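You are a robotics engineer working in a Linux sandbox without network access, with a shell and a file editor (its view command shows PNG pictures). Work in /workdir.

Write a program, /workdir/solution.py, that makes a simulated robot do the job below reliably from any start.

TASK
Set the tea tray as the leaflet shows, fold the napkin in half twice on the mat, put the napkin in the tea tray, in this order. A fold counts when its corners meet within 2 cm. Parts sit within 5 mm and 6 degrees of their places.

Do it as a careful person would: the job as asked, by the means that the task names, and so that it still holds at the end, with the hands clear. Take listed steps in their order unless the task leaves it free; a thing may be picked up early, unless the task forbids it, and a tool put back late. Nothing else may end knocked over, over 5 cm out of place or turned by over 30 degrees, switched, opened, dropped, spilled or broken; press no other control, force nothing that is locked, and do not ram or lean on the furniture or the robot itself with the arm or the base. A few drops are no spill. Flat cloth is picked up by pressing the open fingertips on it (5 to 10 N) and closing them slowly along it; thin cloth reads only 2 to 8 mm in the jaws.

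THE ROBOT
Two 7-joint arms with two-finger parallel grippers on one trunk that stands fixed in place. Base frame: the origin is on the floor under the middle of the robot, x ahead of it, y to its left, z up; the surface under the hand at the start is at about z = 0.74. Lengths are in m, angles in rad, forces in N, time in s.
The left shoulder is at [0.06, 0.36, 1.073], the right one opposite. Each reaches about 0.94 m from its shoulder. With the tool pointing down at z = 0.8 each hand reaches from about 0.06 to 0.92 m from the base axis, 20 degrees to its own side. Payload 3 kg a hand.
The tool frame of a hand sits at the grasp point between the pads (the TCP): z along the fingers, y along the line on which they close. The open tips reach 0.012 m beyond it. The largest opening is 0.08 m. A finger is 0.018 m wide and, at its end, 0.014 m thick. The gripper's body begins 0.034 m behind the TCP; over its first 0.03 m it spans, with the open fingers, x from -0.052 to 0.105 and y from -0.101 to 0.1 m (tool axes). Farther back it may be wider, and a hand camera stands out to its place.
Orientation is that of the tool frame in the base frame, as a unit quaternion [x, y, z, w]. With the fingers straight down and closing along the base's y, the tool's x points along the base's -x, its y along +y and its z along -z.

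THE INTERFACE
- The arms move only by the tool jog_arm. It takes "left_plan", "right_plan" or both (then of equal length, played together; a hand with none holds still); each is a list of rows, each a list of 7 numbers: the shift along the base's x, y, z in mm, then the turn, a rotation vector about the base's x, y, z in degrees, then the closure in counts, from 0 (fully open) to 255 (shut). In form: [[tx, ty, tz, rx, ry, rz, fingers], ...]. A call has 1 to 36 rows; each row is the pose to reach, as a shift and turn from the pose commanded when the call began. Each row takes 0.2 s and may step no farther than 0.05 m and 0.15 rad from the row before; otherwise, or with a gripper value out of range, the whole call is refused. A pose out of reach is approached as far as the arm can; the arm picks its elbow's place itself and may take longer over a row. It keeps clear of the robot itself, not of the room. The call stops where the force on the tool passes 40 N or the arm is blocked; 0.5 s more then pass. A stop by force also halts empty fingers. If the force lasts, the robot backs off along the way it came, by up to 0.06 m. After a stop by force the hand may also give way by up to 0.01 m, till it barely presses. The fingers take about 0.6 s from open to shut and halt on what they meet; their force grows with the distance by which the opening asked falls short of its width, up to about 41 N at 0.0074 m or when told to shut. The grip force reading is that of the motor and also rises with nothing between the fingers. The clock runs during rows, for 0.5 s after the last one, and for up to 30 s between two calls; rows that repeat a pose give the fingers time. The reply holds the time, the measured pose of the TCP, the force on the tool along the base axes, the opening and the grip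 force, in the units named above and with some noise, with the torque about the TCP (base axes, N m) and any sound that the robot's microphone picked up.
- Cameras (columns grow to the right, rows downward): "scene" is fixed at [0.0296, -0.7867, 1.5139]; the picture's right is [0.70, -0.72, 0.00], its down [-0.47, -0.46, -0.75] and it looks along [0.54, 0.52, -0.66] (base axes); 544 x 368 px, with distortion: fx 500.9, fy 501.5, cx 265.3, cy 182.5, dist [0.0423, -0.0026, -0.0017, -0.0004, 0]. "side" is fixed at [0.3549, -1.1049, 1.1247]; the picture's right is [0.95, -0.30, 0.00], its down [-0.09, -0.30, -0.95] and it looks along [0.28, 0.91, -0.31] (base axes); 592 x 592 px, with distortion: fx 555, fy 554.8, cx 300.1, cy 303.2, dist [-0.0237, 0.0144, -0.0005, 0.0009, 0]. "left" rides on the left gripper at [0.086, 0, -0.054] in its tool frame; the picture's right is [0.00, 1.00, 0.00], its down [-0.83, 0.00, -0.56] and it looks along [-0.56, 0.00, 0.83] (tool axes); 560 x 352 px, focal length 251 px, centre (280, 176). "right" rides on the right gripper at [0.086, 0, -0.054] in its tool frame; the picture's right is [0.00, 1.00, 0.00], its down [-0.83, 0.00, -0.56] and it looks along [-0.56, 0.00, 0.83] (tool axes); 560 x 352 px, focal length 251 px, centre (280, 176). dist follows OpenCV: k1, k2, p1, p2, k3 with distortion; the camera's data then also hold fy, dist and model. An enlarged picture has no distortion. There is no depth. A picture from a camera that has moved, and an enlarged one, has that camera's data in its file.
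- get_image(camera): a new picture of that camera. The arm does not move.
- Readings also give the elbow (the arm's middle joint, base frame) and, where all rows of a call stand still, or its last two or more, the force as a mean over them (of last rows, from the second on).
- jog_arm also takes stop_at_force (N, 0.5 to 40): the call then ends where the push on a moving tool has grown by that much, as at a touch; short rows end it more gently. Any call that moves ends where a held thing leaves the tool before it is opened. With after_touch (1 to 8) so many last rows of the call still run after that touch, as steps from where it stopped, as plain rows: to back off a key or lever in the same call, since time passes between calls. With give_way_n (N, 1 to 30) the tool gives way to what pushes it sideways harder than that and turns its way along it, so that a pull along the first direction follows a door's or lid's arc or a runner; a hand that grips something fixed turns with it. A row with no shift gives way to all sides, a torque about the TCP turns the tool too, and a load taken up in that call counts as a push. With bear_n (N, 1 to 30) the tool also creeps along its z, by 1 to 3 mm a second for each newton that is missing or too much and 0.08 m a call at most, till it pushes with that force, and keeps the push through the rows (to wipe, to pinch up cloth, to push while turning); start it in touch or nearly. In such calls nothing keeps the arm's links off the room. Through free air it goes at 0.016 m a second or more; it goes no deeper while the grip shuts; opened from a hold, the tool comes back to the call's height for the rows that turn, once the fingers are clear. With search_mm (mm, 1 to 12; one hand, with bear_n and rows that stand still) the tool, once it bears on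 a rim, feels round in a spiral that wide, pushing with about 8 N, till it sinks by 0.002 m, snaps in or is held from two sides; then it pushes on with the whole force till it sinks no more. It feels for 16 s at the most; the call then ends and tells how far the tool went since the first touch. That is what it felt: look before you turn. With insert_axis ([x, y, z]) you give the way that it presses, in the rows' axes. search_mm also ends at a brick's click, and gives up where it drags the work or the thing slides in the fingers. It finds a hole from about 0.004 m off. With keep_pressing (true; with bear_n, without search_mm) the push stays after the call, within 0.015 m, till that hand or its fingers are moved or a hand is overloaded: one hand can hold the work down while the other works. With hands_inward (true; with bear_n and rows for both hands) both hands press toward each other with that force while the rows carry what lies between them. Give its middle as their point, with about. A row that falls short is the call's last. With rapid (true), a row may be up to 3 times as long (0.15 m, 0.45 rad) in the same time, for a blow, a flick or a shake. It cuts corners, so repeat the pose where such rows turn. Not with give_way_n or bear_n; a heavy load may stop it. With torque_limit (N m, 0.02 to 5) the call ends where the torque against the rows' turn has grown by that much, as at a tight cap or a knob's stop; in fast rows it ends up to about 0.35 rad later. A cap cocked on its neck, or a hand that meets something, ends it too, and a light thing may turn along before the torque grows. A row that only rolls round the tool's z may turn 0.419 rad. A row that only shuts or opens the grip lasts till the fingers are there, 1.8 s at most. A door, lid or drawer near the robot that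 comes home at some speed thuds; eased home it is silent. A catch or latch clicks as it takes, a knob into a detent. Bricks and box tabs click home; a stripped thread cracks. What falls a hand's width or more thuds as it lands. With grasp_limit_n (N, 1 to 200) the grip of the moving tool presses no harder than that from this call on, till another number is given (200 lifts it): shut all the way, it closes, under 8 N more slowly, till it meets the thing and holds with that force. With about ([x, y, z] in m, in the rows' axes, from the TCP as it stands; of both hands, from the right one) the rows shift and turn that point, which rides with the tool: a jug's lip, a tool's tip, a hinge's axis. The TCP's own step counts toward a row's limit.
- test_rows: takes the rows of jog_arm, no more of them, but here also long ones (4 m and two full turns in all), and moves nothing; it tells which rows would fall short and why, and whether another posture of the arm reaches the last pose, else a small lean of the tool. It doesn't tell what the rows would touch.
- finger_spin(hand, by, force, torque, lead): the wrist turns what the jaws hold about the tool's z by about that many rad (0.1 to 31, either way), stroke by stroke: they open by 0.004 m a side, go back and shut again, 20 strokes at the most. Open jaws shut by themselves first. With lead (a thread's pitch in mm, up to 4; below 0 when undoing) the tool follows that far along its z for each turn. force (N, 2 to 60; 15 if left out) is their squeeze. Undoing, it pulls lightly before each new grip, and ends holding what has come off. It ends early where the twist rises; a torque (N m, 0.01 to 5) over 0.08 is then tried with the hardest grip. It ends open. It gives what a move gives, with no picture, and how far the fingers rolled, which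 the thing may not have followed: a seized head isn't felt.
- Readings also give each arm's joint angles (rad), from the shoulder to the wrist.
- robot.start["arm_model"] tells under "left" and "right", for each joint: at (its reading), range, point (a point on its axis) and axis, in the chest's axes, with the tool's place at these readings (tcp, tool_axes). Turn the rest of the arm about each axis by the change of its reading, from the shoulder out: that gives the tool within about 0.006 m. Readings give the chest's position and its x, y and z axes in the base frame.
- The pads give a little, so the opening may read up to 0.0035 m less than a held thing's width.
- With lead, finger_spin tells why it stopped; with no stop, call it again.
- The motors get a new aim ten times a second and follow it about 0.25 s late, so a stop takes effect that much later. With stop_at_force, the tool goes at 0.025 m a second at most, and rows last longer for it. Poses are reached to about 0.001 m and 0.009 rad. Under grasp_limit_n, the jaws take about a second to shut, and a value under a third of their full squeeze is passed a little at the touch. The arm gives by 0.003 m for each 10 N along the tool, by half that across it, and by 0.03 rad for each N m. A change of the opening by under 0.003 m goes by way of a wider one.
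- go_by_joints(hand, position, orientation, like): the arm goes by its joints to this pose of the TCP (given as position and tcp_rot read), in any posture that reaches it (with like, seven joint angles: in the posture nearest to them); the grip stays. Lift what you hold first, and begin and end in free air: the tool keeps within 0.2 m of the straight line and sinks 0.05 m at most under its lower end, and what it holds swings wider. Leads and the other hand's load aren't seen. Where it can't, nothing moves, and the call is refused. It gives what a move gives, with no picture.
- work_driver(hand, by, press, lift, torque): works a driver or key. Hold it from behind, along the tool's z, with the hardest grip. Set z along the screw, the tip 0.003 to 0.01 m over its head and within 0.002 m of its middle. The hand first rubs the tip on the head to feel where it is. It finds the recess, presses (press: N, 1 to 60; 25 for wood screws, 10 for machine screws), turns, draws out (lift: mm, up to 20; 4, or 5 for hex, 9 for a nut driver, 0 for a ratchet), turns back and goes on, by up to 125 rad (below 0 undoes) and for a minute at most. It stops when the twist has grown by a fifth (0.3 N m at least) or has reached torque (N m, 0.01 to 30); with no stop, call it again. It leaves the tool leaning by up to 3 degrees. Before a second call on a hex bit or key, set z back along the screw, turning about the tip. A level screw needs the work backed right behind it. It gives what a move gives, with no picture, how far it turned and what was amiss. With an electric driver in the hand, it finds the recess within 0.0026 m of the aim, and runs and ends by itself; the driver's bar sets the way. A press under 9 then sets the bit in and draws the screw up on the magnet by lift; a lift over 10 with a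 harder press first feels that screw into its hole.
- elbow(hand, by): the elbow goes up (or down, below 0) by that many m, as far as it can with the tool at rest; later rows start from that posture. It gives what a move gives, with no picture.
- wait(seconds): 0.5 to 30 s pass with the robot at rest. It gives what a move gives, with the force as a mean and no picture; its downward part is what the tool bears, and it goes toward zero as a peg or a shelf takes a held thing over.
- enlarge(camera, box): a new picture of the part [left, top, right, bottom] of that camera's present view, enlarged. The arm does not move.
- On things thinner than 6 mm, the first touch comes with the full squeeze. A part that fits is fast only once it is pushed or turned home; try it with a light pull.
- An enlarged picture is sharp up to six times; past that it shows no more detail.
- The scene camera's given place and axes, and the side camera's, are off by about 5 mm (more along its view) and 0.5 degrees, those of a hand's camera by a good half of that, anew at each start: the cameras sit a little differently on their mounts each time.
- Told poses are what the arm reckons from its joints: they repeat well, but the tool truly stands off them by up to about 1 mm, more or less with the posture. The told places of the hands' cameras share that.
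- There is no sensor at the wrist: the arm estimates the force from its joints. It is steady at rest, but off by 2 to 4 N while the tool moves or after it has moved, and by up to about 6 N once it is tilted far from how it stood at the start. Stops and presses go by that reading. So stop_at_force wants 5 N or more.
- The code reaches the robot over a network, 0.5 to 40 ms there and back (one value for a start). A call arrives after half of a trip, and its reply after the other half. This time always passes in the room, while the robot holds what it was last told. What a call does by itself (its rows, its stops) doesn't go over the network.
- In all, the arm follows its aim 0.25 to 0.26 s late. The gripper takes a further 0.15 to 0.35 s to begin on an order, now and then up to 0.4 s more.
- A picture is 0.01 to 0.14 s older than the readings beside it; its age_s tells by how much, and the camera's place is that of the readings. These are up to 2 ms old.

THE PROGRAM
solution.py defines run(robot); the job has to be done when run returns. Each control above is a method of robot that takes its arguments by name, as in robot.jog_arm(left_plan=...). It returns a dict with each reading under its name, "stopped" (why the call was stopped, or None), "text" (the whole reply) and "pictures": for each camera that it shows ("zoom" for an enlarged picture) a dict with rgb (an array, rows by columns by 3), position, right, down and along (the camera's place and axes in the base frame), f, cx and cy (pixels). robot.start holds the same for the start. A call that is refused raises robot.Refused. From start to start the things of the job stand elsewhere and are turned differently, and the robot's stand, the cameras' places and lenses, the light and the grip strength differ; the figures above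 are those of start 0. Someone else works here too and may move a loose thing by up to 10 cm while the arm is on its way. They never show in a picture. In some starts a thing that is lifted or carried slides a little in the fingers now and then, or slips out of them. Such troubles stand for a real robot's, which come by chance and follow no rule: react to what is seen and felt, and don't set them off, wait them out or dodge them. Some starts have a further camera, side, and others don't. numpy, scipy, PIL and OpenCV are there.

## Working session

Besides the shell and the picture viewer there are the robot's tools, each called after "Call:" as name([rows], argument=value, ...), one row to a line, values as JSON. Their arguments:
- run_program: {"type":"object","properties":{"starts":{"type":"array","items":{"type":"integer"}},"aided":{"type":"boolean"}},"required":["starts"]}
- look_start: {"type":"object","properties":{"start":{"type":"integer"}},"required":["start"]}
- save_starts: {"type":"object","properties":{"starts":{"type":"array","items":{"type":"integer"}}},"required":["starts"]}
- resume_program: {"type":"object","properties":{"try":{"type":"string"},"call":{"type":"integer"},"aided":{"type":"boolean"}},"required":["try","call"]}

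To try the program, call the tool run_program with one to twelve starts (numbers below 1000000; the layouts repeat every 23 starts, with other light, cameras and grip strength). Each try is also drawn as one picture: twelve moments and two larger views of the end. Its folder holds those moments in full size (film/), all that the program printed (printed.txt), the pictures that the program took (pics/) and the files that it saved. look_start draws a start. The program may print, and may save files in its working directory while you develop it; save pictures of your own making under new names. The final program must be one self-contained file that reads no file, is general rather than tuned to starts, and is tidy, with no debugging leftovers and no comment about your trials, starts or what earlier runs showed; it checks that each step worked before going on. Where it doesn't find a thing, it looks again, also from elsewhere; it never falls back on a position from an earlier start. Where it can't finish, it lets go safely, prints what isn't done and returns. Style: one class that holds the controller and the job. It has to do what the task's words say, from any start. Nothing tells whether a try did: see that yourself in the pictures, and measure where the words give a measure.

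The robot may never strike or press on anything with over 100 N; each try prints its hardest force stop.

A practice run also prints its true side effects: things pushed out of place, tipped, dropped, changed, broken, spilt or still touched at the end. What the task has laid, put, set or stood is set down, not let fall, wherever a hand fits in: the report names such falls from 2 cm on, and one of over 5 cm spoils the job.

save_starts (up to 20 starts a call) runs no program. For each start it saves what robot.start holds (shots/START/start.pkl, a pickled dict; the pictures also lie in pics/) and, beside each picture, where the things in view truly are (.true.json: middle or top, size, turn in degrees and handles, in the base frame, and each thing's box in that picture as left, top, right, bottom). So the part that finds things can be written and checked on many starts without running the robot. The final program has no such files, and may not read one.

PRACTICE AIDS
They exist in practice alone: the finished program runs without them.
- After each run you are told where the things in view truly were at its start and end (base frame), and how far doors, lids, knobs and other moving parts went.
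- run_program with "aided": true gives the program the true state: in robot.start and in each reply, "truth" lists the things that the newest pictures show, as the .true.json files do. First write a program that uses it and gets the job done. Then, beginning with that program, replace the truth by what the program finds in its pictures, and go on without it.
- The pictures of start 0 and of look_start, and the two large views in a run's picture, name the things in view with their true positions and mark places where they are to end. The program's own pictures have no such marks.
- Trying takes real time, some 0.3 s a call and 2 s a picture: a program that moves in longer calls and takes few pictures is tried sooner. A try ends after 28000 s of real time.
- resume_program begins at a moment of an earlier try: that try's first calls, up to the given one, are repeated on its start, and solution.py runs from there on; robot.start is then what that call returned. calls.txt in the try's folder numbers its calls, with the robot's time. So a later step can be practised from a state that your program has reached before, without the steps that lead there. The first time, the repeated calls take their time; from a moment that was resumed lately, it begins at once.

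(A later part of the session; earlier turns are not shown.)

```bash
cd /workdir; cat src/6_cloth_see.py src/7_cloth.py
```

```text
    # ---------------------------------------------------------------- seeing the napkin

    def flatten(self, picture, centre, half):
        """The picture laid on the mat: where it shows the napkin, and how red that is there."""
        points = self.plane(centre, (half, half), CELL, CLOTH_Z)
        shows = self.sample(picture, self.napkin_pixels(picture), points)
        red = self.sample(picture, np.clip(picture["colour"][..., 0] + 0.1, 0, 0.9), points)
        return dict(points=points[..., :2], layers=np.dstack([shows, red]))

    def look_at_napkin(self, hands=HANDS, height=0.48):
        """A view of the whole napkin from above, with its outline and the corners that lie clear."""
        for attempt in range(6):
            if not len(self.napkin):
                self.search(attempt)
                continue
            middle = (self.napkin.min(0) + self.napkin.max(0)) / 2
            ring = unit(np.arange(0, 360, 15))
            cover = self.napkin[np.argmax(self.napkin @ ring.T, 0)] + (0.05 + 0.02 * attempt) * ring
            cloth = self.flatten(self.view(hands, middle, cover, height + 0.025 * attempt), middle, 0.4)
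            shows = cloth["layers"][..., 0]
            pieces = self.blobs((shows > 0.5) & (self.room(at_height(cloth["points"], 0.78), ["tray"]) > 0.004), 1500)
            self.napkin = cloth["points"][pieces[0]][::40] if pieces else np.zeros((0, 2))
            if not pieces:
                continue
            if attempt >= 2 or not (self.morph(pieces[0], cv2.MORPH_DILATE, 3) & np.isnan(shows)).any():
                return self.describe(cloth, ndimage.binary_fill_holes(pieces[0]))
        raise RuntimeError("the napkin was not found")

    def describe(self, cloth, mask):
        shows = cloth["layers"][..., 0]
        shows[...] = np.where(np.isnan(shows), np.nan, mask)
        cloth.update(inside=cloth["points"][mask], area=mask.sum() * CELL ** 2, tips=self.tips(cloth))
        corners = [self.fit_corner(cloth, *tip) for tip in cloth["tips"]]
        cloth["corners"] = []
        for corner in sorted(corners, key=lambda corner: -corner["score"]):
            if corner["score"] > 0.55 and all(length(corner["at"] - other["at"]) > 0.02 for other in cloth["corners"]):
                corner["walks"] = [self.walk(cloth, corner, edge) for edge in (0, 1)]
                cloth["corners"].append(corner)
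        return cloth

    @staticmethod
    def quad(cloth):
        """The four points of the outline that span the most, anticlockwise: place, way into the cloth and score as a corner."""
        inside = cloth["inside"]
        hull = cv2.convexHull(inside.astype(np.float32))[:, 0].astype(float)
        cross = np.outer(hull[:, 0], hull[:, 1]) - np.outer(hull[:, 1], hull[:, 0])
        triangles = cross[:, :, None] + cross[None] + cross.T[:, None]
        i, j = np.unravel_index(np.argmax(triangles.max(2) - triangles.min(2)), cross.shape)
        result = []
        for tip in hull[[i, triangles[i, j].argmin(), j, triangles[i, j].argmax()]]:
            near = [corner for corner in cloth["corners"] if length(corner["at"] - tip) < 0.14 * (corner["score"] - 0.45)]
            inward = normed(inside[length(inside - tip) < 0.04].mean(0) - tip)
            result.append(dict(near[0], inward=normed(near[0]["edges"].sum(0))) if near else dict(at=tip, inward=inward, score=0.4))
        return result

    def tips(self, cloth):
        """The points at which the outline juts out, each with the direction that leads into the cloth."""
        shows, radius = cloth["layers"][..., 0], int(0.024 / CELL)
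        mask = shows > 0.5
        disc = cv2.getStructuringElement(cv2.MORPH_ELLIPSE, (2 * radius + 1,) * 2) / (np.pi * radius ** 2)
        share = cv2.filter2D(np.nan_to_num(shows), -1, disc)
        rim = mask & ~self.morph(mask, cv2.MORPH_ERODE, 1) & (share < 0.4)
        inside, tips = cloth["points"][mask], []
        for point in cloth["points"][rim][np.argsort(share[rim])]:
            if all(length(point - tip) > 0.025 for tip, _ in tips):
                tips.append((point, normed(inside[length(inside - point) < 0.04].mean(0) - point)))
        return tips[:12]

    @staticmethod
    def read(cloth, points):
        """The view's layers at points of the mat, given as rows by columns."""
        cells = ((points - cloth["points"][0, 0]) / CELL).astype(np.float32)
        return cv2.remap(cloth["layers"], cells[..., 1], cells[..., 0], cv2.INTER_LINEAR, borderValue=(np.nan,) * 4)

    @staticmethod
    def plaid(material):
        """How red the napkin is at these places, measured from its white corner."""
        white = np.clip(0.5 + (PLAID / 6 - abs(wrap(material - PLAID / 6, 0, PLAID))) / 0.003, 0, 1)
        return (1 - 0.7 * white[..., 0]) * (1 - 0.7 * white[..., 1])

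    def fit_patch(self, cloth, place, offsets, red, inside, stages):
        """Moves a patch, given as offsets from a place (x, y, angle), to where it fits best: (score, place)."""
        known = np.isfinite(inside)
        plain = inside > 0.5
        red = normed(red[plain] - red[plain].mean())
        for reach, swing in stages:
            places = place + np.stack(grid(*[np.linspace(-r, r, 7) for r in (*np.broadcast_to(reach, 2), swing)]), -1)
            places[:, :2] = place[:2] + (places[:, :2] - place[:2]) @ axes(place[2])
            points = places[:, None, :2] + offsets[:, :1] * unit(places[:, 2])[:, None] + offsets[:, 1:] * unit(places[:, 2] + 90)[:, None]
            shows, seen = np.moveaxis(self.read(cloth, points), -1, 0)
            seen = np.nan_to_num(seen[:, plain], nan=0.45)
            wrong = np.nan_to_num(abs(shows - inside), nan=0.3)
            scores = normed(seen - seen.mean(1, keepdims=True)) @ red - wrong[:, plain].mean(1)
            if (known & ~plain).any():
                scores -= 0.8 * wrong[:, known & ~plain].mean(1)
            place = places[np.argmax(scores)]
        return scores.max(), place

    def fit_corner(self, cloth, tip, inward):
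        """The napkin's corner that fits a tip best: its place, its two edges and where in the plaid they begin."""
        steps = np.r_[-0.009, -0.006, -0.003, np.arange(0.002, 0.047, 0.003)]
        offsets = np.stack(grid(steps, steps), -1)
        inside = (offsets > 0).all(1).astype(float)
        fits = []
        for begins in itertools.product((0, PLAID / 3), repeat=2):
            fits.append((*self.fit_patch(cloth, vec(*tip, heading(inward) - 45), offsets, self.plaid(offsets + begins), inside,
                                         ((0.006, 21), (0.002, 6))), begins))
        score, place, begins = max(fits, key=lambda fit: fit[0])
        return dict(score=score, at=place[:2], edges=axes(place[2]), begins=vec(*begins))

    def walk(self, cloth, corner, edge, bare=True):
        """Follows one edge of a corner check by check while it lies flat; returns its points, one for each check."""
        inward = 1 - 2 * edge
        along, across = grid(np.arange(-0.03, 0.003, 0.003), np.r_[-0.009, -0.006, -0.003, np.arange(0.002, 0.036, 0.003)])
        red = self.plaid(np.c_[along, across] + corner["begins"][::inward])
        inside = np.where(across > 0, 1, 0 if bare else np.nan)
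        place, points = vec(*corner["at"], heading(corner["edges"][edge])), [corner["at"]]
        for _ in range(9):
            guess = place + vec(*(PLAID * unit(place[2])), 0)
            score, place = self.fit_patch(cloth, guess, np.c_[along, inward * across], red, inside, ((0.006, 12), (0.0015, 4)))
            if score < 0.55:
                break
            points.append(place[:2])
        return np.array(points)


    # ---------------------------------------------------------------- planning a lay

    def assignments(self, name):
        """The ways to give the holds of a lay to the hands."""
        return [(self.tray_hand,)] if name == "carry" else list(itertools.permutations(HANDS, len(LAYS[name]["holds"])))

    @staticmethod
    def handy(hand, xy, yaw):
        """The yaw, taken round to where the wrist has its range at that place."""
        return wrap(yaw, heading(xy - SHOULDER[hand][:2]) - 45 * SIDE[hand])

    @staticmethod
    def crowding(room, wanted=0.015):
        return 20 * np.maximum(wanted - room, 0) + 200 * np.maximum(min(wanted, 0) - room, 0)

    def pinches(self, name, hold, hand, grips, wanted=0.015):
        """The poses, by flip and tilt, in which the hand can take the grips (x, y, yaw), and what each costs."""
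        lay, xy = LAYS[name], grips[..., None, None, :2]
        tilts, flips = vec(*lay["tilts"][hold]), vec(*lay["flips"])[:, None]
        yaw = self.handy(hand, xy, grips[..., None, None, 2] + flips)
        poses = pose(xy, PINCH_Z, yaw, tilts[:, None] * unit(yaw), lay["opening"])
        return poses, self.crowding(self.slack({hand: poses}), wanted) + 0.0002 * ((tilts - tilts[0]) ** 2 + flips)

    def footprint(self, name, sites):
        """Points of the napkin as it lies after the lay at these sites."""
        back, front, half = LAYS[name]["covers"]
        x, y = grid(np.linspace(back, front, 5), np.linspace(-half, half, 5))
        return placed(sites[..., None, :], np.c_[x, y, 0 * x])[..., :2]

    def sites(self, name):
        """The best frames (x, y, yaw) for a lay, with their costs: on the mat, clear of things, good for the next grips."""
        lay = LAYS[name]
        to_end = (-np.mean(lay["covers"][:2]), 0, 0)
        if name == "carry":
            return placed(placed(self.tray, [[*COMPARTMENT, turn] for turn in (90, -90)]), to_end), np.zeros(2)
        x, y, yaw = grid(np.linspace(-0.12, 0.08, 11), np.linspace(-0.15, 0.15, 11), np.arange(0, 360, 15))
        sites = placed(placed(self.mat, np.c_[x, y, yaw]), to_end)
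        cloth = self.footprint(name, sites)
        overhang = np.maximum((abs((cloth - self.mat[:2]) @ axes(self.mat[2]).T) - self.mat_half).max(-1) + 0.015, 0)
        off_table = np.maximum(self.table[0] - cloth, cloth - self.table[1]).max(-1)
        room = np.minimum(self.room(at_height(cloth, CLOTH_Z + 0.01)), -off_table).min(-1)
        costs = ((6 if lay["exact"] else 2) * (overhang.max(-1) + 3 * overhang.mean(-1))
                 + 0.5 * self.crowding(room, 0.04) + 0.3 * np.hypot(x, y))
        best = np.argsort(costs)[:1500]
        sites, costs = sites[best], costs[best]
        costs += self.ease(name, placed(sites[:, None], [(0, *hold) for hold in lay["holds"]]), 0.015 if lay["exact"] else -0.04)
        best = np.argsort(costs)[:700]
        sites, costs = sites[best], costs[best]
        costs += 1.5 * self.ease(lay["then"][0], placed(sites[:, None], lay["then"][1:]), 0.028)
        best = np.argsort(costs)[:220]
        return sites[best], costs[best]

    def ease(self, name, grips, wanted):
        """What it costs to have the hands just over each of these sets of grips."""
        costs = []
        for hands in self.assignments(name):
            chosen, total = {}, 0
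            for hold, hand in enumerate(hands):
                poses, own = self.pinches(name, hold, hand, grips[:, hold], wanted)
                own = own.reshape(len(grips), -1)
                chosen[hand], total = pick_along(poses.reshape(len(grips), -1, 7), own.argmin(1)), total + own.min(1)
            costs.append(total + 0.5 * self.crowding(self.slack(chosen), 0))
        return np.min(costs, 0)

    def leaned(self, hand, poses, tilts):
        """The poses, each with the lean that suits it best, and what they cost; near the mat level tips are best."""
        along = [tilt * unit(poses[..., 3]) for tilt in tilts]
        outward = normed(poses[..., :2] - SHOULDER[hand][:2])
        leans = np.stack(along + [along[0] + angle * outward for angle in (12, 22, 32, 44)], -2)
        options = pose(poses[..., None, :2], poses[..., None, 2], poses[..., None, 3], leans, 0)
        uneven = abs((leans * unit(options[..., 3] + 90)).sum(-1)) * (options[..., 2] < 0.78)
        costs = self.crowding(self.slack({hand: options})) + 0.0001 * length(leans - along[0][..., None, :]) ** 2 + 0.02 * uneven
        return pick_along(options, costs.argmin(-1)), costs.min(-1)

    def plan_lay(self, name, choices):
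        """The best of the choices (cost, grips) for a lay: its site and each hand's poses from the pinch on; or None."""
        lay, options = LAYS[name], []
        if not choices:
            return None
        sites, site_costs = self.sites(name)
        for (cost, grips), hands in itertools.product(choices, self.assignments(name)):
            starts, start_costs = self.first_poses(name, hands, grips)
            if start_costs.min() > 1.2:
                continue
            swing = wrap(sites[:, 2] - 90 - heading(grips[-1, :2] - grips[0, :2])) if len(hands) == 2 else 0 * site_costs
            totals, ways = (cost + site_costs + 2e-5 * swing ** 2)[:, None, None] + start_costs, []
            for hold, hand in enumerate(hands):
                aside, yaw = lay["holds"][hold]
                places = placed(sites[:, None], [(x, aside, yaw) for x, _ in lay["way"]])[:, None]
                twist = wrap(sites[:, 2] + yaw - grips[hold, 2] - swing)
                first = starts[hand][:, 0, 3] if hold == 0 else starts[hand][0, :, 3]
                yaws = (first + (swing + twist)[:, None])[..., None]
                if len(hands) == 1:
                    yaws = self.handy(hand, places[..., -1:, :2], yaws)
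                way, costs = self.leaned(hand, pose(places, vec(*lay["way"])[:, 1], yaws), lay["tilts"][hold])
                totals = totals + np.expand_dims(costs.max(-1), 2 - hold)
                ways.append(way)
            if len(hands) == 2:
                both = np.broadcast_arrays(ways[0][:, :, None], ways[1][:, None])
                totals += self.crowding(self.slack(dict(zip(hands, both))).min(-1), 0.008)
            else:
                room = self.slack({hands[0]: ways[0], OTHER[hands[0]]: self.rest(OTHER[hands[0]])}, apart=0.04)
                totals += self.crowding(room.min(-1), 0.008)[..., None]
            for site, *flips in np.transpose(np.unravel_index(np.argsort(totals, None)[:8], totals.shape)):
                options.append((totals[(site, *flips)], sites[site], grips,
                                {hand: [starts[hand][tuple(flips)], *ways[hold][site, flips[hold]]] for hold, hand in enumerate(hands)}))
        plans = []
        for cost, site, grips, ways in sorted(options, key=lambda option: option[0])[:16]:
            ways = self.lifted(name, ways)
            rows = self.rows({hand: way[0] for hand, way in ways.items()}, ways, 0.1, 30)
            plans.append(dict(cost=cost + self.crowding(self.slack(rows).min(), 0.005), site=site, grips=grips, ways=ways))
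        return min((plan for plan in plans if plan["cost"] < 7), key=lambda plan: plan["cost"], default=None)

    def first_poses(self, name, hands, grips):
        """The best poses for taking the grips, and their costs, by the flip of the first hand and of the second."""
        poses, costs = {}, 0
        for hold, hand in enumerate(hands):
            own, own_costs = self.pinches(name, hold, hand, grips[hold])
            poses[hand] = own[:, None, :, None] if hold == 0 else own[None, :, None, :]
            costs = costs + (own_costs[:, None, :, None] if hold == 0 else own_costs[None, :, None, :])
        shape = (*costs.shape[:2], -1)
        poses = {hand: np.broadcast_to(own, (*costs.shape, 7)).reshape(*shape, 7) for hand, own in poses.items()}
        costs = costs.reshape(shape) + self.crowding(self.slack(poses), 0.004)
        return {hand: pick_along(own, costs.argmin(-1)) for hand, own in poses.items()}, costs.min(-1)

    def lifted(self, name, ways):
        """The ways with the poses that lead from the pinch up to where the napkin hangs, turning about the hands' middle."""
        ends = np.array([way[:2] for way in ways.values()])
        middles, spans = ends[..., :2].mean(0), ends[0, :, :2] - ends[-1, :, :2]
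        swing = wrap(heading(spans[1]) - heading(spans[0]))
        shares = vec(0, 0, 0.2, 0.4, 0.6, 0.8)
        heights = vec(0.2, 0.9, 1, 1, 1, 1) if LAYS[name]["exact"] else vec(0.1, 0.4, 0.7, 0.9, 1, 1)
        line = np.interp(shares, (0, 1), length(spans))[:, None] * unit(heading(spans[0]) + shares * swing)
        result = {}
        for hold, (hand, way) in enumerate(ways.items()):
            xy = middles[0] + shares[:, None] * (middles[1] - middles[0]) + (0.5 - hold) * line
            poses = pose(xy, way[0][2] + heights * (way[1][2] - way[0][2]), way[0][3] + shares * (way[1][3] - way[0][3]))
            result[hand] = np.array([way[0], *self.leaned(hand, poses, [way[0][4:6] @ unit(way[0][3])])[0], *way[1:]])
        return result
```

```bash
cd /workdir; cat src/7_fold.py src/8_run.py; echo ------; cat dev/build.sh dev/tail.py dev/c1.py dev/x5.py dev/sum.sh dev/looks.py
```

```text
    # ---------------------------------------------------------------- handling the napkin

    def lay(self, name, cloth, choices):
        """Pinches the napkin by the best of the choices, lifts it and lays it down; tells whether it touched it."""
        plan = self.plan_lay(name, choices)
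        if not plan:
            return False
        lay, ways = LAYS[name], plan["ways"]
        sweeps = {hand: lay["sweep"] * lay["opening"] / 2000 * unit(grip[2] - yaw)
                  for hand, grip, (_, yaw) in zip(ways, plan["grips"], lay["holds"])}
        self.travel({**{hand: self.rest(hand) for hand in HANDS},
                     **{hand: self.within_reach(hand, shifted(way[0], z=0.095)) for hand, way in ways.items()}}, low=0.86)
        downs, bare = {}, set()
        for hand, way in ways.items():
            near = self.flatten(self.picture(hand), way[0][:2], 0.2)
            offset = self.offset(cloth, near, way[0][:2], lay["exact"])
            if offset is None:
                return True
            downs[hand] = shifted(way[0], offset + sweeps[hand])
            pads = placed(downs[hand][[0, 1, 3]], [(0, side * (0.005 + lay["opening"] / 2000), 0) for side in (-1, 1)])
            if not (self.read(near, pads[None, :, :2])[..., 0] > 0.5).any():
                bare.add(hand)
        if self.pinch(downs, sweeps, bare):
            if self.draw(self.rows(self.aim, {hand: way[1:] for hand, way in ways.items()}, lay["speed"])):
                self.napkin = self.footprint(name, plan["site"])
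        self.let_go(list(ways), lay["leave"] * unit(plan["site"][2]), lay["press"])
        return True

    def draw(self, rows):
        """Carries the cloth along the rows, on after a slip; goes back after a bump. Tells whether it got to the end."""
        reached = 0
        for _ in range(4):
            stopped = self.play({hand: own[reached:] for hand, own in rows.items()})
            if not stopped:
                return True
            reached += np.argmin(sum(length(own[reached:, :3] - self.aim[hand][:3]) for hand, own in rows.items()))
            self.move({hand: [own[reached]] for hand, own in rows.items()}, 0.1)
            if "left the tool" not in stopped:
                break
        self.play({hand: own[reached::-1] for hand, own in rows.items()})
        return False

    def offset(self, cloth, near, at, exact):
        """How far from `at` a close view shows that spot of the napkin; None if the napkin has been moved."""
        steps = np.arange(-0.045, 0.046, 0.003)
        offsets = np.stack(grid(steps, steps), -1)
        shows, red = np.nan_to_num(self.read(cloth, at + offsets[None])[0]).T
        score, place = self.fit_patch(near, vec(*at, 0), offsets, red, shows, ((0.006, 2), (0.0012, 0.5)))
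        if score > 0.55:
            return place[:2] - at
        there = np.nanmean(self.read(near, at + 0.3 * offsets[None])[..., 0]) > 0.3
        return np.zeros(2) if there and not exact else None

    def skimming(self, poses, gap):
        """The poses at the height where the fingertips pass that far above the mat."""
        along, across = (np.radians(abs((poses[..., 4:6] * unit(poses[..., 3] + turn)).sum(-1))) for turn in (0, 90))
        tips = 0.012 * np.cos(np.hypot(along, across)) + 0.009 * np.sin(along) + (0.014 + poses[..., 6] / 2000) * np.sin(across)
        return shifted(poses, z=MAT_Z + tips + gap - poses[..., 2])

    def pinch(self, downs, sweeps, bare):
        """Presses the open fingers on the cloth and closes them along it; tells whether all hands hold it.

        The hands in `bare` stand astride a narrow end, and close just above the mat.
        """
        for attempt in range(3):
            self.move({hand: [self.skimming(down, 0.05), self.skimming(down, 0.012)] for hand, down in downs.items()}, 0.1)
            for hand, down in downs.items():
                self.touch(hand, self.skimming(down, 0.0015 - 0.0004 * attempt if hand in bare else -0.003)[2], 5)
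            shares = np.r_[0, np.linspace(0, 1, 8), 1]
            rows = {hand: shifted(self.aim[hand], -shares[:, None] * sweeps[hand], opening=(1 - shares) * down[6])
                    for hand, down in downs.items()}
            pressing = {hand: own for hand, own in rows.items() if hand not in bare}
            if pressing and not self.play(pressing, bear_n=7, insert_axis=[0, 0, -1], grasp_limit_n=200):
                rows = {hand: own for hand, own in rows.items() if hand in bare}
            for hand, own in rows.items():
                own[:, 2] = max(self.aim[hand][2], self.skimming(own[0], 0.0007)[2])
                own[:, 6] = np.minimum(own[:, 6], 1000 * self.width(hand))
            if rows:
                self.play(rows, grasp_limit_n=200)
            downs = {hand: shifted(down, opening=down[6] + 5) for hand, down in downs.items() if not self.has_cloth(hand)}
            if not downs:
                return True
            self.move({hand: [shifted(self.aim[hand], z=0.02)] for hand in downs}, 0.06)
        return False

    def has_cloth(self, hand):
        return 0.0008 < self.width(hand) < 0.02

    def let_go(self, hands, shift, press):
        """Opens the hands, if asked to with the tips on the cloth so that they spread its pleat, and takes them up."""
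        shares = np.r_[np.linspace(0, 1, 6), 1]
        rows = {hand: shifted(self.aim[hand], shares[:, None] * shift, opening=46 * shares) for hand in hands}
        if press:
            rows = {hand: self.skimming(own, 0.0009) for hand, own in rows.items()}
            self.move({hand: [own[0]] for hand, own in rows.items()}, 0.03)
        self.play(rows)
        self.rise(hands, 0.09)

    def stroke(self, lines):
        """Slides shut fingertips over the cloth along one line (from, to) or two at once; tells whether they reach."""
        yaw, tilt = grid(np.arange(0, 360, 15), (0, 11, 22, 32, -12, -24))
        options = []
        for hands in itertools.permutations(HANDS, len(lines)):
            ways, costs = {hand: self.rest(hand) for hand in HANDS}, np.zeros((1, 1))
            for hand, (start, end) in zip(hands, lines):
                yaws = self.handy(hand, start, yaw)
                poses = pose(np.array([start, start, end])[:, None], vec(0.06, 0, 0)[:, None] + PINCH_Z, yaws, tilt[:, None] * unit(yaws), 0)
                own = (self.crowding(self.slack({hand: poses}).min(0)) + 0.0002 * tilt ** 2
                       + 0.0005 * abs(yaws - self.rest(hand)[3]) - 0.2 * SIDE[hand] * start[1])
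                best = np.expand_dims(np.argsort(own)[:20], HANDS.index(OTHER[hand]))
                ways[hand], costs = poses[:, best], costs + own[best]
            ways = dict(zip(HANDS, np.broadcast_arrays(*ways.values())))
            costs = costs + self.crowding(self.slack(ways, apart=0.04 * (len(lines) == 1)).min(0))
            best = np.unravel_index(costs.argmin(), costs.shape)
            options.append((costs[best], {hand: ways[hand][(slice(None), *best)] for hand in hands}))
        cost, ways = min(options, key=lambda option: option[0])
        if cost > 1.2:
            return False
        self.travel({**{hand: self.rest(hand) for hand in HANDS}, **{hand: way[0] for hand, way in ways.items()}})
        self.move({hand: [self.skimming(way[1], 0.009)] for hand, way in ways.items()}, 0.1)
        for hand, way in ways.items():
            self.touch(hand, self.skimming(way[1], -0.003)[2], 5)
        self.move({hand: [shifted(self.aim[hand], (way[2] - way[1])[:2])] for hand, way in ways.items()}, 0.04,
                  bear_n=5, insert_axis=[0, 0, -1])
        self.rise(list(ways), 0.06)
        return True

    # ---------------------------------------------------------------- spreading the napkin out

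    def spread_out(self):
        """Works the napkin open till the middles of two opposite edges lie clear; returns the view of it."""
        for _ in range(14):
            cloth = self.look_at_napkin()
            if self.middles(cloth):
                return cloth
            any(self.lay(name, cloth, choices) for name, choices in self.ways_to_open(cloth))
        raise RuntimeError("the napkin could not be spread out")

    def ways_to_open(self, cloth):
        """The lays that may open the napkin further, the most promising first, each with its choices of grips."""
        def grip(at, inward):
            return vec(*(at + 0.036 * inward), heading(inward))

        corners = [dict(corner, grip=grip(corner["at"], normed(corner["edges"].sum(0))), cost=4 * (0.9 - corner["score"]))
                   for corner in cloth["corners"] if corner["score"] > 0.68]
        pairs = []
        for mixed, plain in itertools.permutations(corners, 2):
            differ = mixed["begins"] != plain["begins"]
            if np.ptp(mixed["begins"]) > 0 and differ.sum() == 1 and length(mixed["at"] - plain["at"]) < NAPKIN + 0.02:
                grips = np.array([mixed["grip"], plain["grip"]])
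                pairs.append((mixed["cost"] + plain["cost"], grips if differ[1] else grips[::-1]))

        hull = cv2.convexHull(cloth["inside"].astype(np.float32))[:, 0].astype(float)
        spans = length(hull[:, None] - hull)
        ends = hull[list(np.unravel_index(spans.argmax(), spans.shape))]
        across = unit(heading(ends[1] - ends[0]) + 90)
        apex = hull[np.argmax(abs((hull - ends[0]) @ across))]
        tips = [grip(tip, normed(cloth["inside"][length(cloth["inside"] - tip) < 0.05].mean(0) - tip)) for tip in (*ends, apex)]
        diagonal = spans.max() > 0.39
        if diagonal:
            sides = [(corner["cost"] + 0.4, corner["grip"]) for corner in corners
                     if 0.12 < length(corner["at"] - ends).min() and length(corner["at"] - ends).max() < NAPKIN + 0.02]
            if not sides and abs((apex - ends[0]) @ across) > 0.17:
                sides = [(1.0, tips[2])]
            for (cost, side), end in itertools.product(sides, tips[:2]):
                bulk_on_right = (end[:2] - side[:2]) @ unit(side[2] + 90) > 0
                pairs.append((cost, np.array([side, end] if bulk_on_right else [end, side])))
        if cloth["area"] > 0.55 * NAPKIN ** 2:
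            left, right = (np.outer(hull[..., 0], hull[..., 1]) * sign for sign in (1, -1))
            cross = left + right.T
            triangles = cross[:, :, None] + cross[None] + cross.T[:, None]
            i, j = np.unravel_index(np.argmax(triangles.max(2) - triangles.min(2)), cross.shape)
            quad = []
            for tip in hull[[i, triangles[i, j].argmin(), j, triangles[i, j].argmax()]]:
                clean = [(corner["cost"], corner["grip"]) for corner in corners if length(corner["at"] - tip) < 0.03]
                quad.append(clean[0] if clean else (1.0, grip(tip, normed(cloth["inside"].mean(0) - tip))))
            pairs = [(a[0] + b[0], np.array([b[1], a[1]])) for a, b in zip(quad, quad[1:] + quad[:1])]
        yield "sheet", sorted(pairs, key=lambda pair: pair[0])[:4]
        if diagonal:
            yield "triangle", [(0, np.array(tips[:2])), (0, np.array(tips[1::-1]))]
        singles = [(corner["cost"], corner["grip"]) for corner in corners] + [(1.5, tip) for tip in tips]
        yield "rope", [(cost, own[None]) for cost, own in singles]
        inner = cloth["inside"][np.argsort(length(cloth["inside"] - vec(0.55, self.mat[1])))[len(cloth["inside"]) // 20]]
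        yield "rope", [(0, vec(*inner, yaw)[None]) for yaw in (0, 60, 120)]

    def middles(self, cloth):
        """The choices of grips for the first fold: the middles of two opposite edges, where these lie flat."""
        found = []
        for corner, edge in itertools.product(cloth["corners"], (0, 1)):
            points = corner["walks"][edge]
            if len(points) > 6:
                found.append((points[5], normed(points[6] - points[4]) @ axes(90 - 180 * edge)))
        choices = []
        for (a, a_in), (b, b_in) in itertools.permutations(found, 2):
            across = normed(b - a)
            if cloth["area"] > 0.85 * NAPKIN ** 2 and length(b - a) > NAPKIN - 0.025 and min(across @ a_in, -across @ b_in) > 0.97:
                choices.append((0, np.array([[*(a + 0.022 * a_in), heading(a_in)], [*(b + 0.022 * b_in), heading(b_in)]])))
        return choices
    def run(self):
        self.survey()
        self.set_tray()


def run(robot):
    TeaTrayJob(robot).run()
------
#!/bin/bash
cd /workdir; cat src/[0-8]*.py > dev/clean.py; cat dev/clean.py dev/tail.py "$@" > solution.py; python3 -c "import ast;ast.parse(open('solution.py').read())"; wc -l dev/clean.py


# ======== development tail
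import pickle, traceback, time as _time
np.set_printoptions(precision=4,suppress=True,linewidth=200)
def _log(*a): open('log.txt','a').write(' '.join(map(str,a))+'\n')
def _fmt(v):
    if isinstance(v,np.ndarray): return str(np.round(v,4).tolist()) if v.size<=10 else f'<{v.shape}>'
    if isinstance(v,dict): return '<pic>' if 'rgb' in v else '<cloth>' if 'layers' in v else '{'+', '.join(f'{k}:{_fmt(x)}' for k,x in v.items())+'}'
    if isinstance(v,(list,tuple)): return '['+', '.join(map(_fmt,v[:8]))+']'
    if isinstance(v,(float,np.floating)): return f'{v:.4f}'
    return str(v)
_depth=[0]; _T={}; _n=[0]; _stack=[]
def _trace(name):
    f=getattr(TeaTrayJob,name)
    def g(s,*a,**k):
        _log(f"{s.now['time']:6.1f} #{getattr(s,'_calls',0)} "+'  '*_depth[0]+name,_fmt(a),_fmt(k) if k else ''); _depth[0]+=1; _stack.append(name)
        try: r=f(s,*a,**k)
        finally: _depth[0]-=1; _stack.pop()
        if r is not None: _log('        '+'  '*_depth[0]+'-> '+name,_fmt(r))
        return r
    setattr(TeaTrayJob,name,g)
_call=TeaTrayJob.call
def _call2(s,control,**k):
    r=_call(s,control,**k); s._calls=getattr(s,'_calls',0)+1
    for t in r.get('truth') or []: _T[t['name']+('T' if 'top' in t else '')]=t
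    hs=[h for h in HANDS if h+'_plan' in k]
    if control=='jog_arm':
        extra=[l for l in r['text'].split('\n') if not l.startswith(('time','left_','right_','chest','stops so far')) and 'joints allow' not in l and 'head pan' not in l and l.strip()]
        if extra or 'bear_n' in k or 'grasp_limit_n' in k:
            _log('          '+'  '*_depth[0]+'.',' '.join(f"{h[0]}{s.now[h+'_position']} F{s.now[h+'_force']} w{s.width(h)} g{s.now[h+'_finger_force']}" for h in hs),' / '.join('touch' if 'as much as' in e else e[:200] for e in extra))
    return r
TeaTrayJob.call=_call2
_pic=TeaTrayJob.picture
def _pic2(s,hand,around=None):
    p=_pic(s,hand,around); _n[0]+=1
    name=f"p{_n[0]:03d}_{'_'.join(_stack[-2:])}"
    st={k:v for k,v in s.__dict__.items() if k not in('robot','now')}; st['now']={k:v for k,v in s.now.items() if k not in('pictures','truth','arm_model')}
    pickle.dump((dict(p,rgb=p['rgb'].astype(np.uint8),colour=p['colour'].astype(np.float16)),st,dict(_T)),open(name+'.pkl','wb'))
    t=_T.get('napkin'); _log('          '+'  '*_depth[0]+'pic',name,hand,(f"open {t['lies_open']} {t['own_corners']}" if t and CLOTH_LOG else ''))
    return p
TeaTrayJob.picture=_pic2
CLOTH_LOG=False
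for _name in 'survey set_tray seat search look_at_tray tray_is_set pick put insert release'.split(): _trace(_name)
def run(robot):
    job=TeaTrayJob(robot)
    try: job.run()
    except Exception as e: _log(''.join(l for l in traceback.format_tb(e.__traceback__) if ', in g\n' not in l)[-900:],repr(e)); print(repr(e))
    _log('END',job.now['time'],_fmt(job.parts),_fmt(job.tray))
CLOTH_LOG=True
for _name in 'spread_out lay pinch let_go offset'.split(): _trace(_name)
_look=TeaTrayJob.look_at_napkin
def _look2(s,*a,**k):
    _stack.append('look'); c=_look(s,*a,**k); _stack.pop()
    _log(f"{s.now['time']:6.1f} #{s._calls}   LOOK p{_n[0]} area {c['area']/NAPKIN**2:.2f}",*[f"{k['score']:.2f}{''.join('WR'[int(b>0)] for b in k['begins'])}{[len(w)-1 for w in k['walks']]}" for k in c['corners']]); return c
TeaTrayJob.look_at_napkin=_look2
_plan=TeaTrayJob.plan_lay
def _plan2(s,name,ch):
    pl=_plan(s,name,ch)
    if pl: _log(f"           PLAN {name} cost {pl['cost']:.2f} site {_fmt(pl['site'])}",*[f"{h[0]} {w[0][:2].round(3)} {w[0][3]:.0f}>{w[-1][3]:.0f} t{w[0][4:6]@unit(w[0][3]):.0f} L{length(w[:,4:6]).max():.0f}" for h,w in pl['ways'].items()])
    elif ch: _log('           NOPLAN',name,len(ch))
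    return pl
TeaTrayJob.plan_lay=_plan2
_draw=TeaTrayJob.draw
def _sides(s,tag,zoom=False):
    raw=s.call('get_image',camera='scene')['pictures']['scene']; t=_T['napkin']; c=np.array(t['own_corners'])
    _log('           HANG',tag,'z',c[:,2].tolist(),'sides',length(c-np.roll(c,-1,0)).round(3).tolist(),[round(s.width(h)*1000,1) for h in HANDS])
    if zoom:
        A=np.array([raw['right'],raw['down'],raw['along']]).T; l=(c[np.argsort(c[:,2])[:2]]-raw['position'])@A; px=l[:,:2]/l[:,2:]*raw['f']+[raw['cx'],raw['cy']]
        m=px.mean(0); H,W=np.asarray(raw['rgb']).shape[:2]; box=np.r_[np.maximum(m-[75,50],0),np.minimum(m+[75,50],[W,H])].astype(int)
        if min(box[2:]-box[:2])>30:
            z=s.call('enlarge',camera='scene',box=box.tolist())['pictures']['zoom']; cv2.imwrite(f'hang{_n[0]:03d}{tag}.png',np.asarray(z['rgb'])[...,::-1])
def _draw2(s,rows):
    if HANG and len(rows)==2 and rows['left'][:,2].max()>1.05:
        d=normed((rows['left'][-1]-rows['left'][-8])[:2]); z=rows['left'][:,2]; k=np.nonzero(z>z.max()-.006)[0][-1]+1
        if not _draw(s,{h:w[:k] for h,w in rows.items()}): return False
        HANG(s,{h:w[k-1] for h,w in rows.items()},d)
        return _draw(s,{h:w[k:] for h,w in rows.items()})
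    return _draw(s,rows)
TeaTrayJob.draw=_draw2; HANG=None
_call3=TeaTrayJob.call
def _call4(s,control,**k):
    if control in('go_by_joints','elbow'): b=s.now[k['hand']+'_joint angles']
    r=_call3(s,control,**k)
    if control in('go_by_joints','elbow'): _log('           JOINTS',control,k['hand'],np.round(b,1).tolist(),np.round(s.now[k['hand']+'_joint angles'],1).tolist(),r['stopped'])
    if 'leant' in r['text']: _log('           ELBOWS',s.now['left_elbow'],s.now['right_elbow'],s.wall)
    return r
TeaTrayJob.call=_call4
_trace('stroke')
def _truth(tag):
    c=np.array(_T['napkin']['own_corners']); _log('           FOLD',tag,'sides',(1000*length(c-np.roll(c,-1,0))).round().astype(int).tolist(),'diag',(1000*length(c[:2]-c[2:])).round().astype(int).tolist(),'open',_T['napkin']['lies_open'])
def _run(s):
    s.survey()
    for i in range(6):
        cloth=s.look_at_napkin()
        if i==5 or cloth['area']>.72*NAPKIN**2: break
        any(s.lay(name,cloth,ch) for name,ch in s.ways_to_open(cloth))
    _truth('start')
    if cloth['area']<.6*NAPKIN**2: return
    last=None
    for n,kind in enumerate('SSDDSSDD'):
        q=s.quad(cloth); ds=sorted([(q[0],q[2]),(q[1],q[3])],key=lambda d:length(d[0]['at']-d[1]['at']))
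        if length(ds[0][0]['at']-ds[0][1]['at'])>.457 and cloth['area']>.97*NAPKIN**2: break
        if n%2 and abs(normed(ds[0][0]['at']-ds[0][1]['at'])@last)>.7: ds=ds[::-1]
        a,b=sorted(ds[0],key=lambda k:-k['score']); last=normed(a['at']-b['at']); short=.467-length(a['at']-b['at'])
        pa,pb=a['at']+.022*a['inward'],b['at']+.022*b['inward']
        if kind=='S': d=max(short,0)/2+.008; ok=s.stroke([(pa,pa+d*last),(pb,pb-d*last)]) or s.stroke([(pa,pa),(pb,pb-2*d*last)]) or s.stroke([(pa,pa+2*d*last),(pb,pb)])
        else:
            if short<.012: continue
            d=min(.1,2*short+.02); ok=s.stroke([(pa,pa+d*last)]) or s.stroke([(pa,pa+.6*d*last)]) or s.stroke([(pb,pb-d*last)])
        if ok: cloth=s.look_at_napkin()
        _truth(f"{kind} {ok} short {short:.3f} {a['score']:.2f} {b['score']:.2f} p{_n[0]} area {cloth['area']/NAPKIN**2:.2f}")
TeaTrayJob.run=_run
#!/bin/bash
# sum.sh RUN START
grep -E 'LOOK|HANG|JOINTS|leant|PLAN|stopped|pinch (False)|offset None|Error|END|blocked|short|FOLD' /workdir/runs/$1_start$2/log.txt | grep -v ' lay \[' | sed -E 's/; the commanded.*//; s/  +/ /g; s/F\[[^]]*\] //g' | cut -c1-${3:-170}
from pv import *
def view(f,res=.0016):
    J,p,T=load(f); t=T.get('napkin'); c=np.array(t['centre'][:2]) if t else (J.napkin.min(0)+J.napkin.max(0))/2; cl=J.flatten(p,c,.4)
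    m=J.blobs((cl['layers'][...,0]>.5)&(J.room(at_height(cl['points'],.78),['tray'])>.004))[0]; J.describe(cl,ndimage.binary_fill_holes(m))
    return J,p,t,cl,draw(J,p,cl,t,half=(.21,.25),res=res)[0]
if __name__=='__main__':
    run,cols=sys.argv[1],int(sys.argv[2]); ims=[];lab=[]
    for a in sys.argv[3:]:
        s,_,ns=a.partition(':')
        fs=[find(run,s,n) for n in ns.split(',')] if ns and '-' not in ns else sorted(glob.glob(f'/workdir/runs/{run}_start{s}/p*look.pkl'))
        if '-' in ns: i,j=ns.split('-'); fs=fs[int(i or 0):int(j) if j else None]
        for f in fs:
            try: J,p,t,cl,im=view(f,1.6/1000*cols/5)
            except Exception as e: print(f,e); continue
            ims.append(im); lab.append(f"{s} {f.split('/')[-1][:4]} {cl['area']/.33**2:.2f}")
    mont(ims,cols,'/workdir/dev/a.png',1,lab)
```

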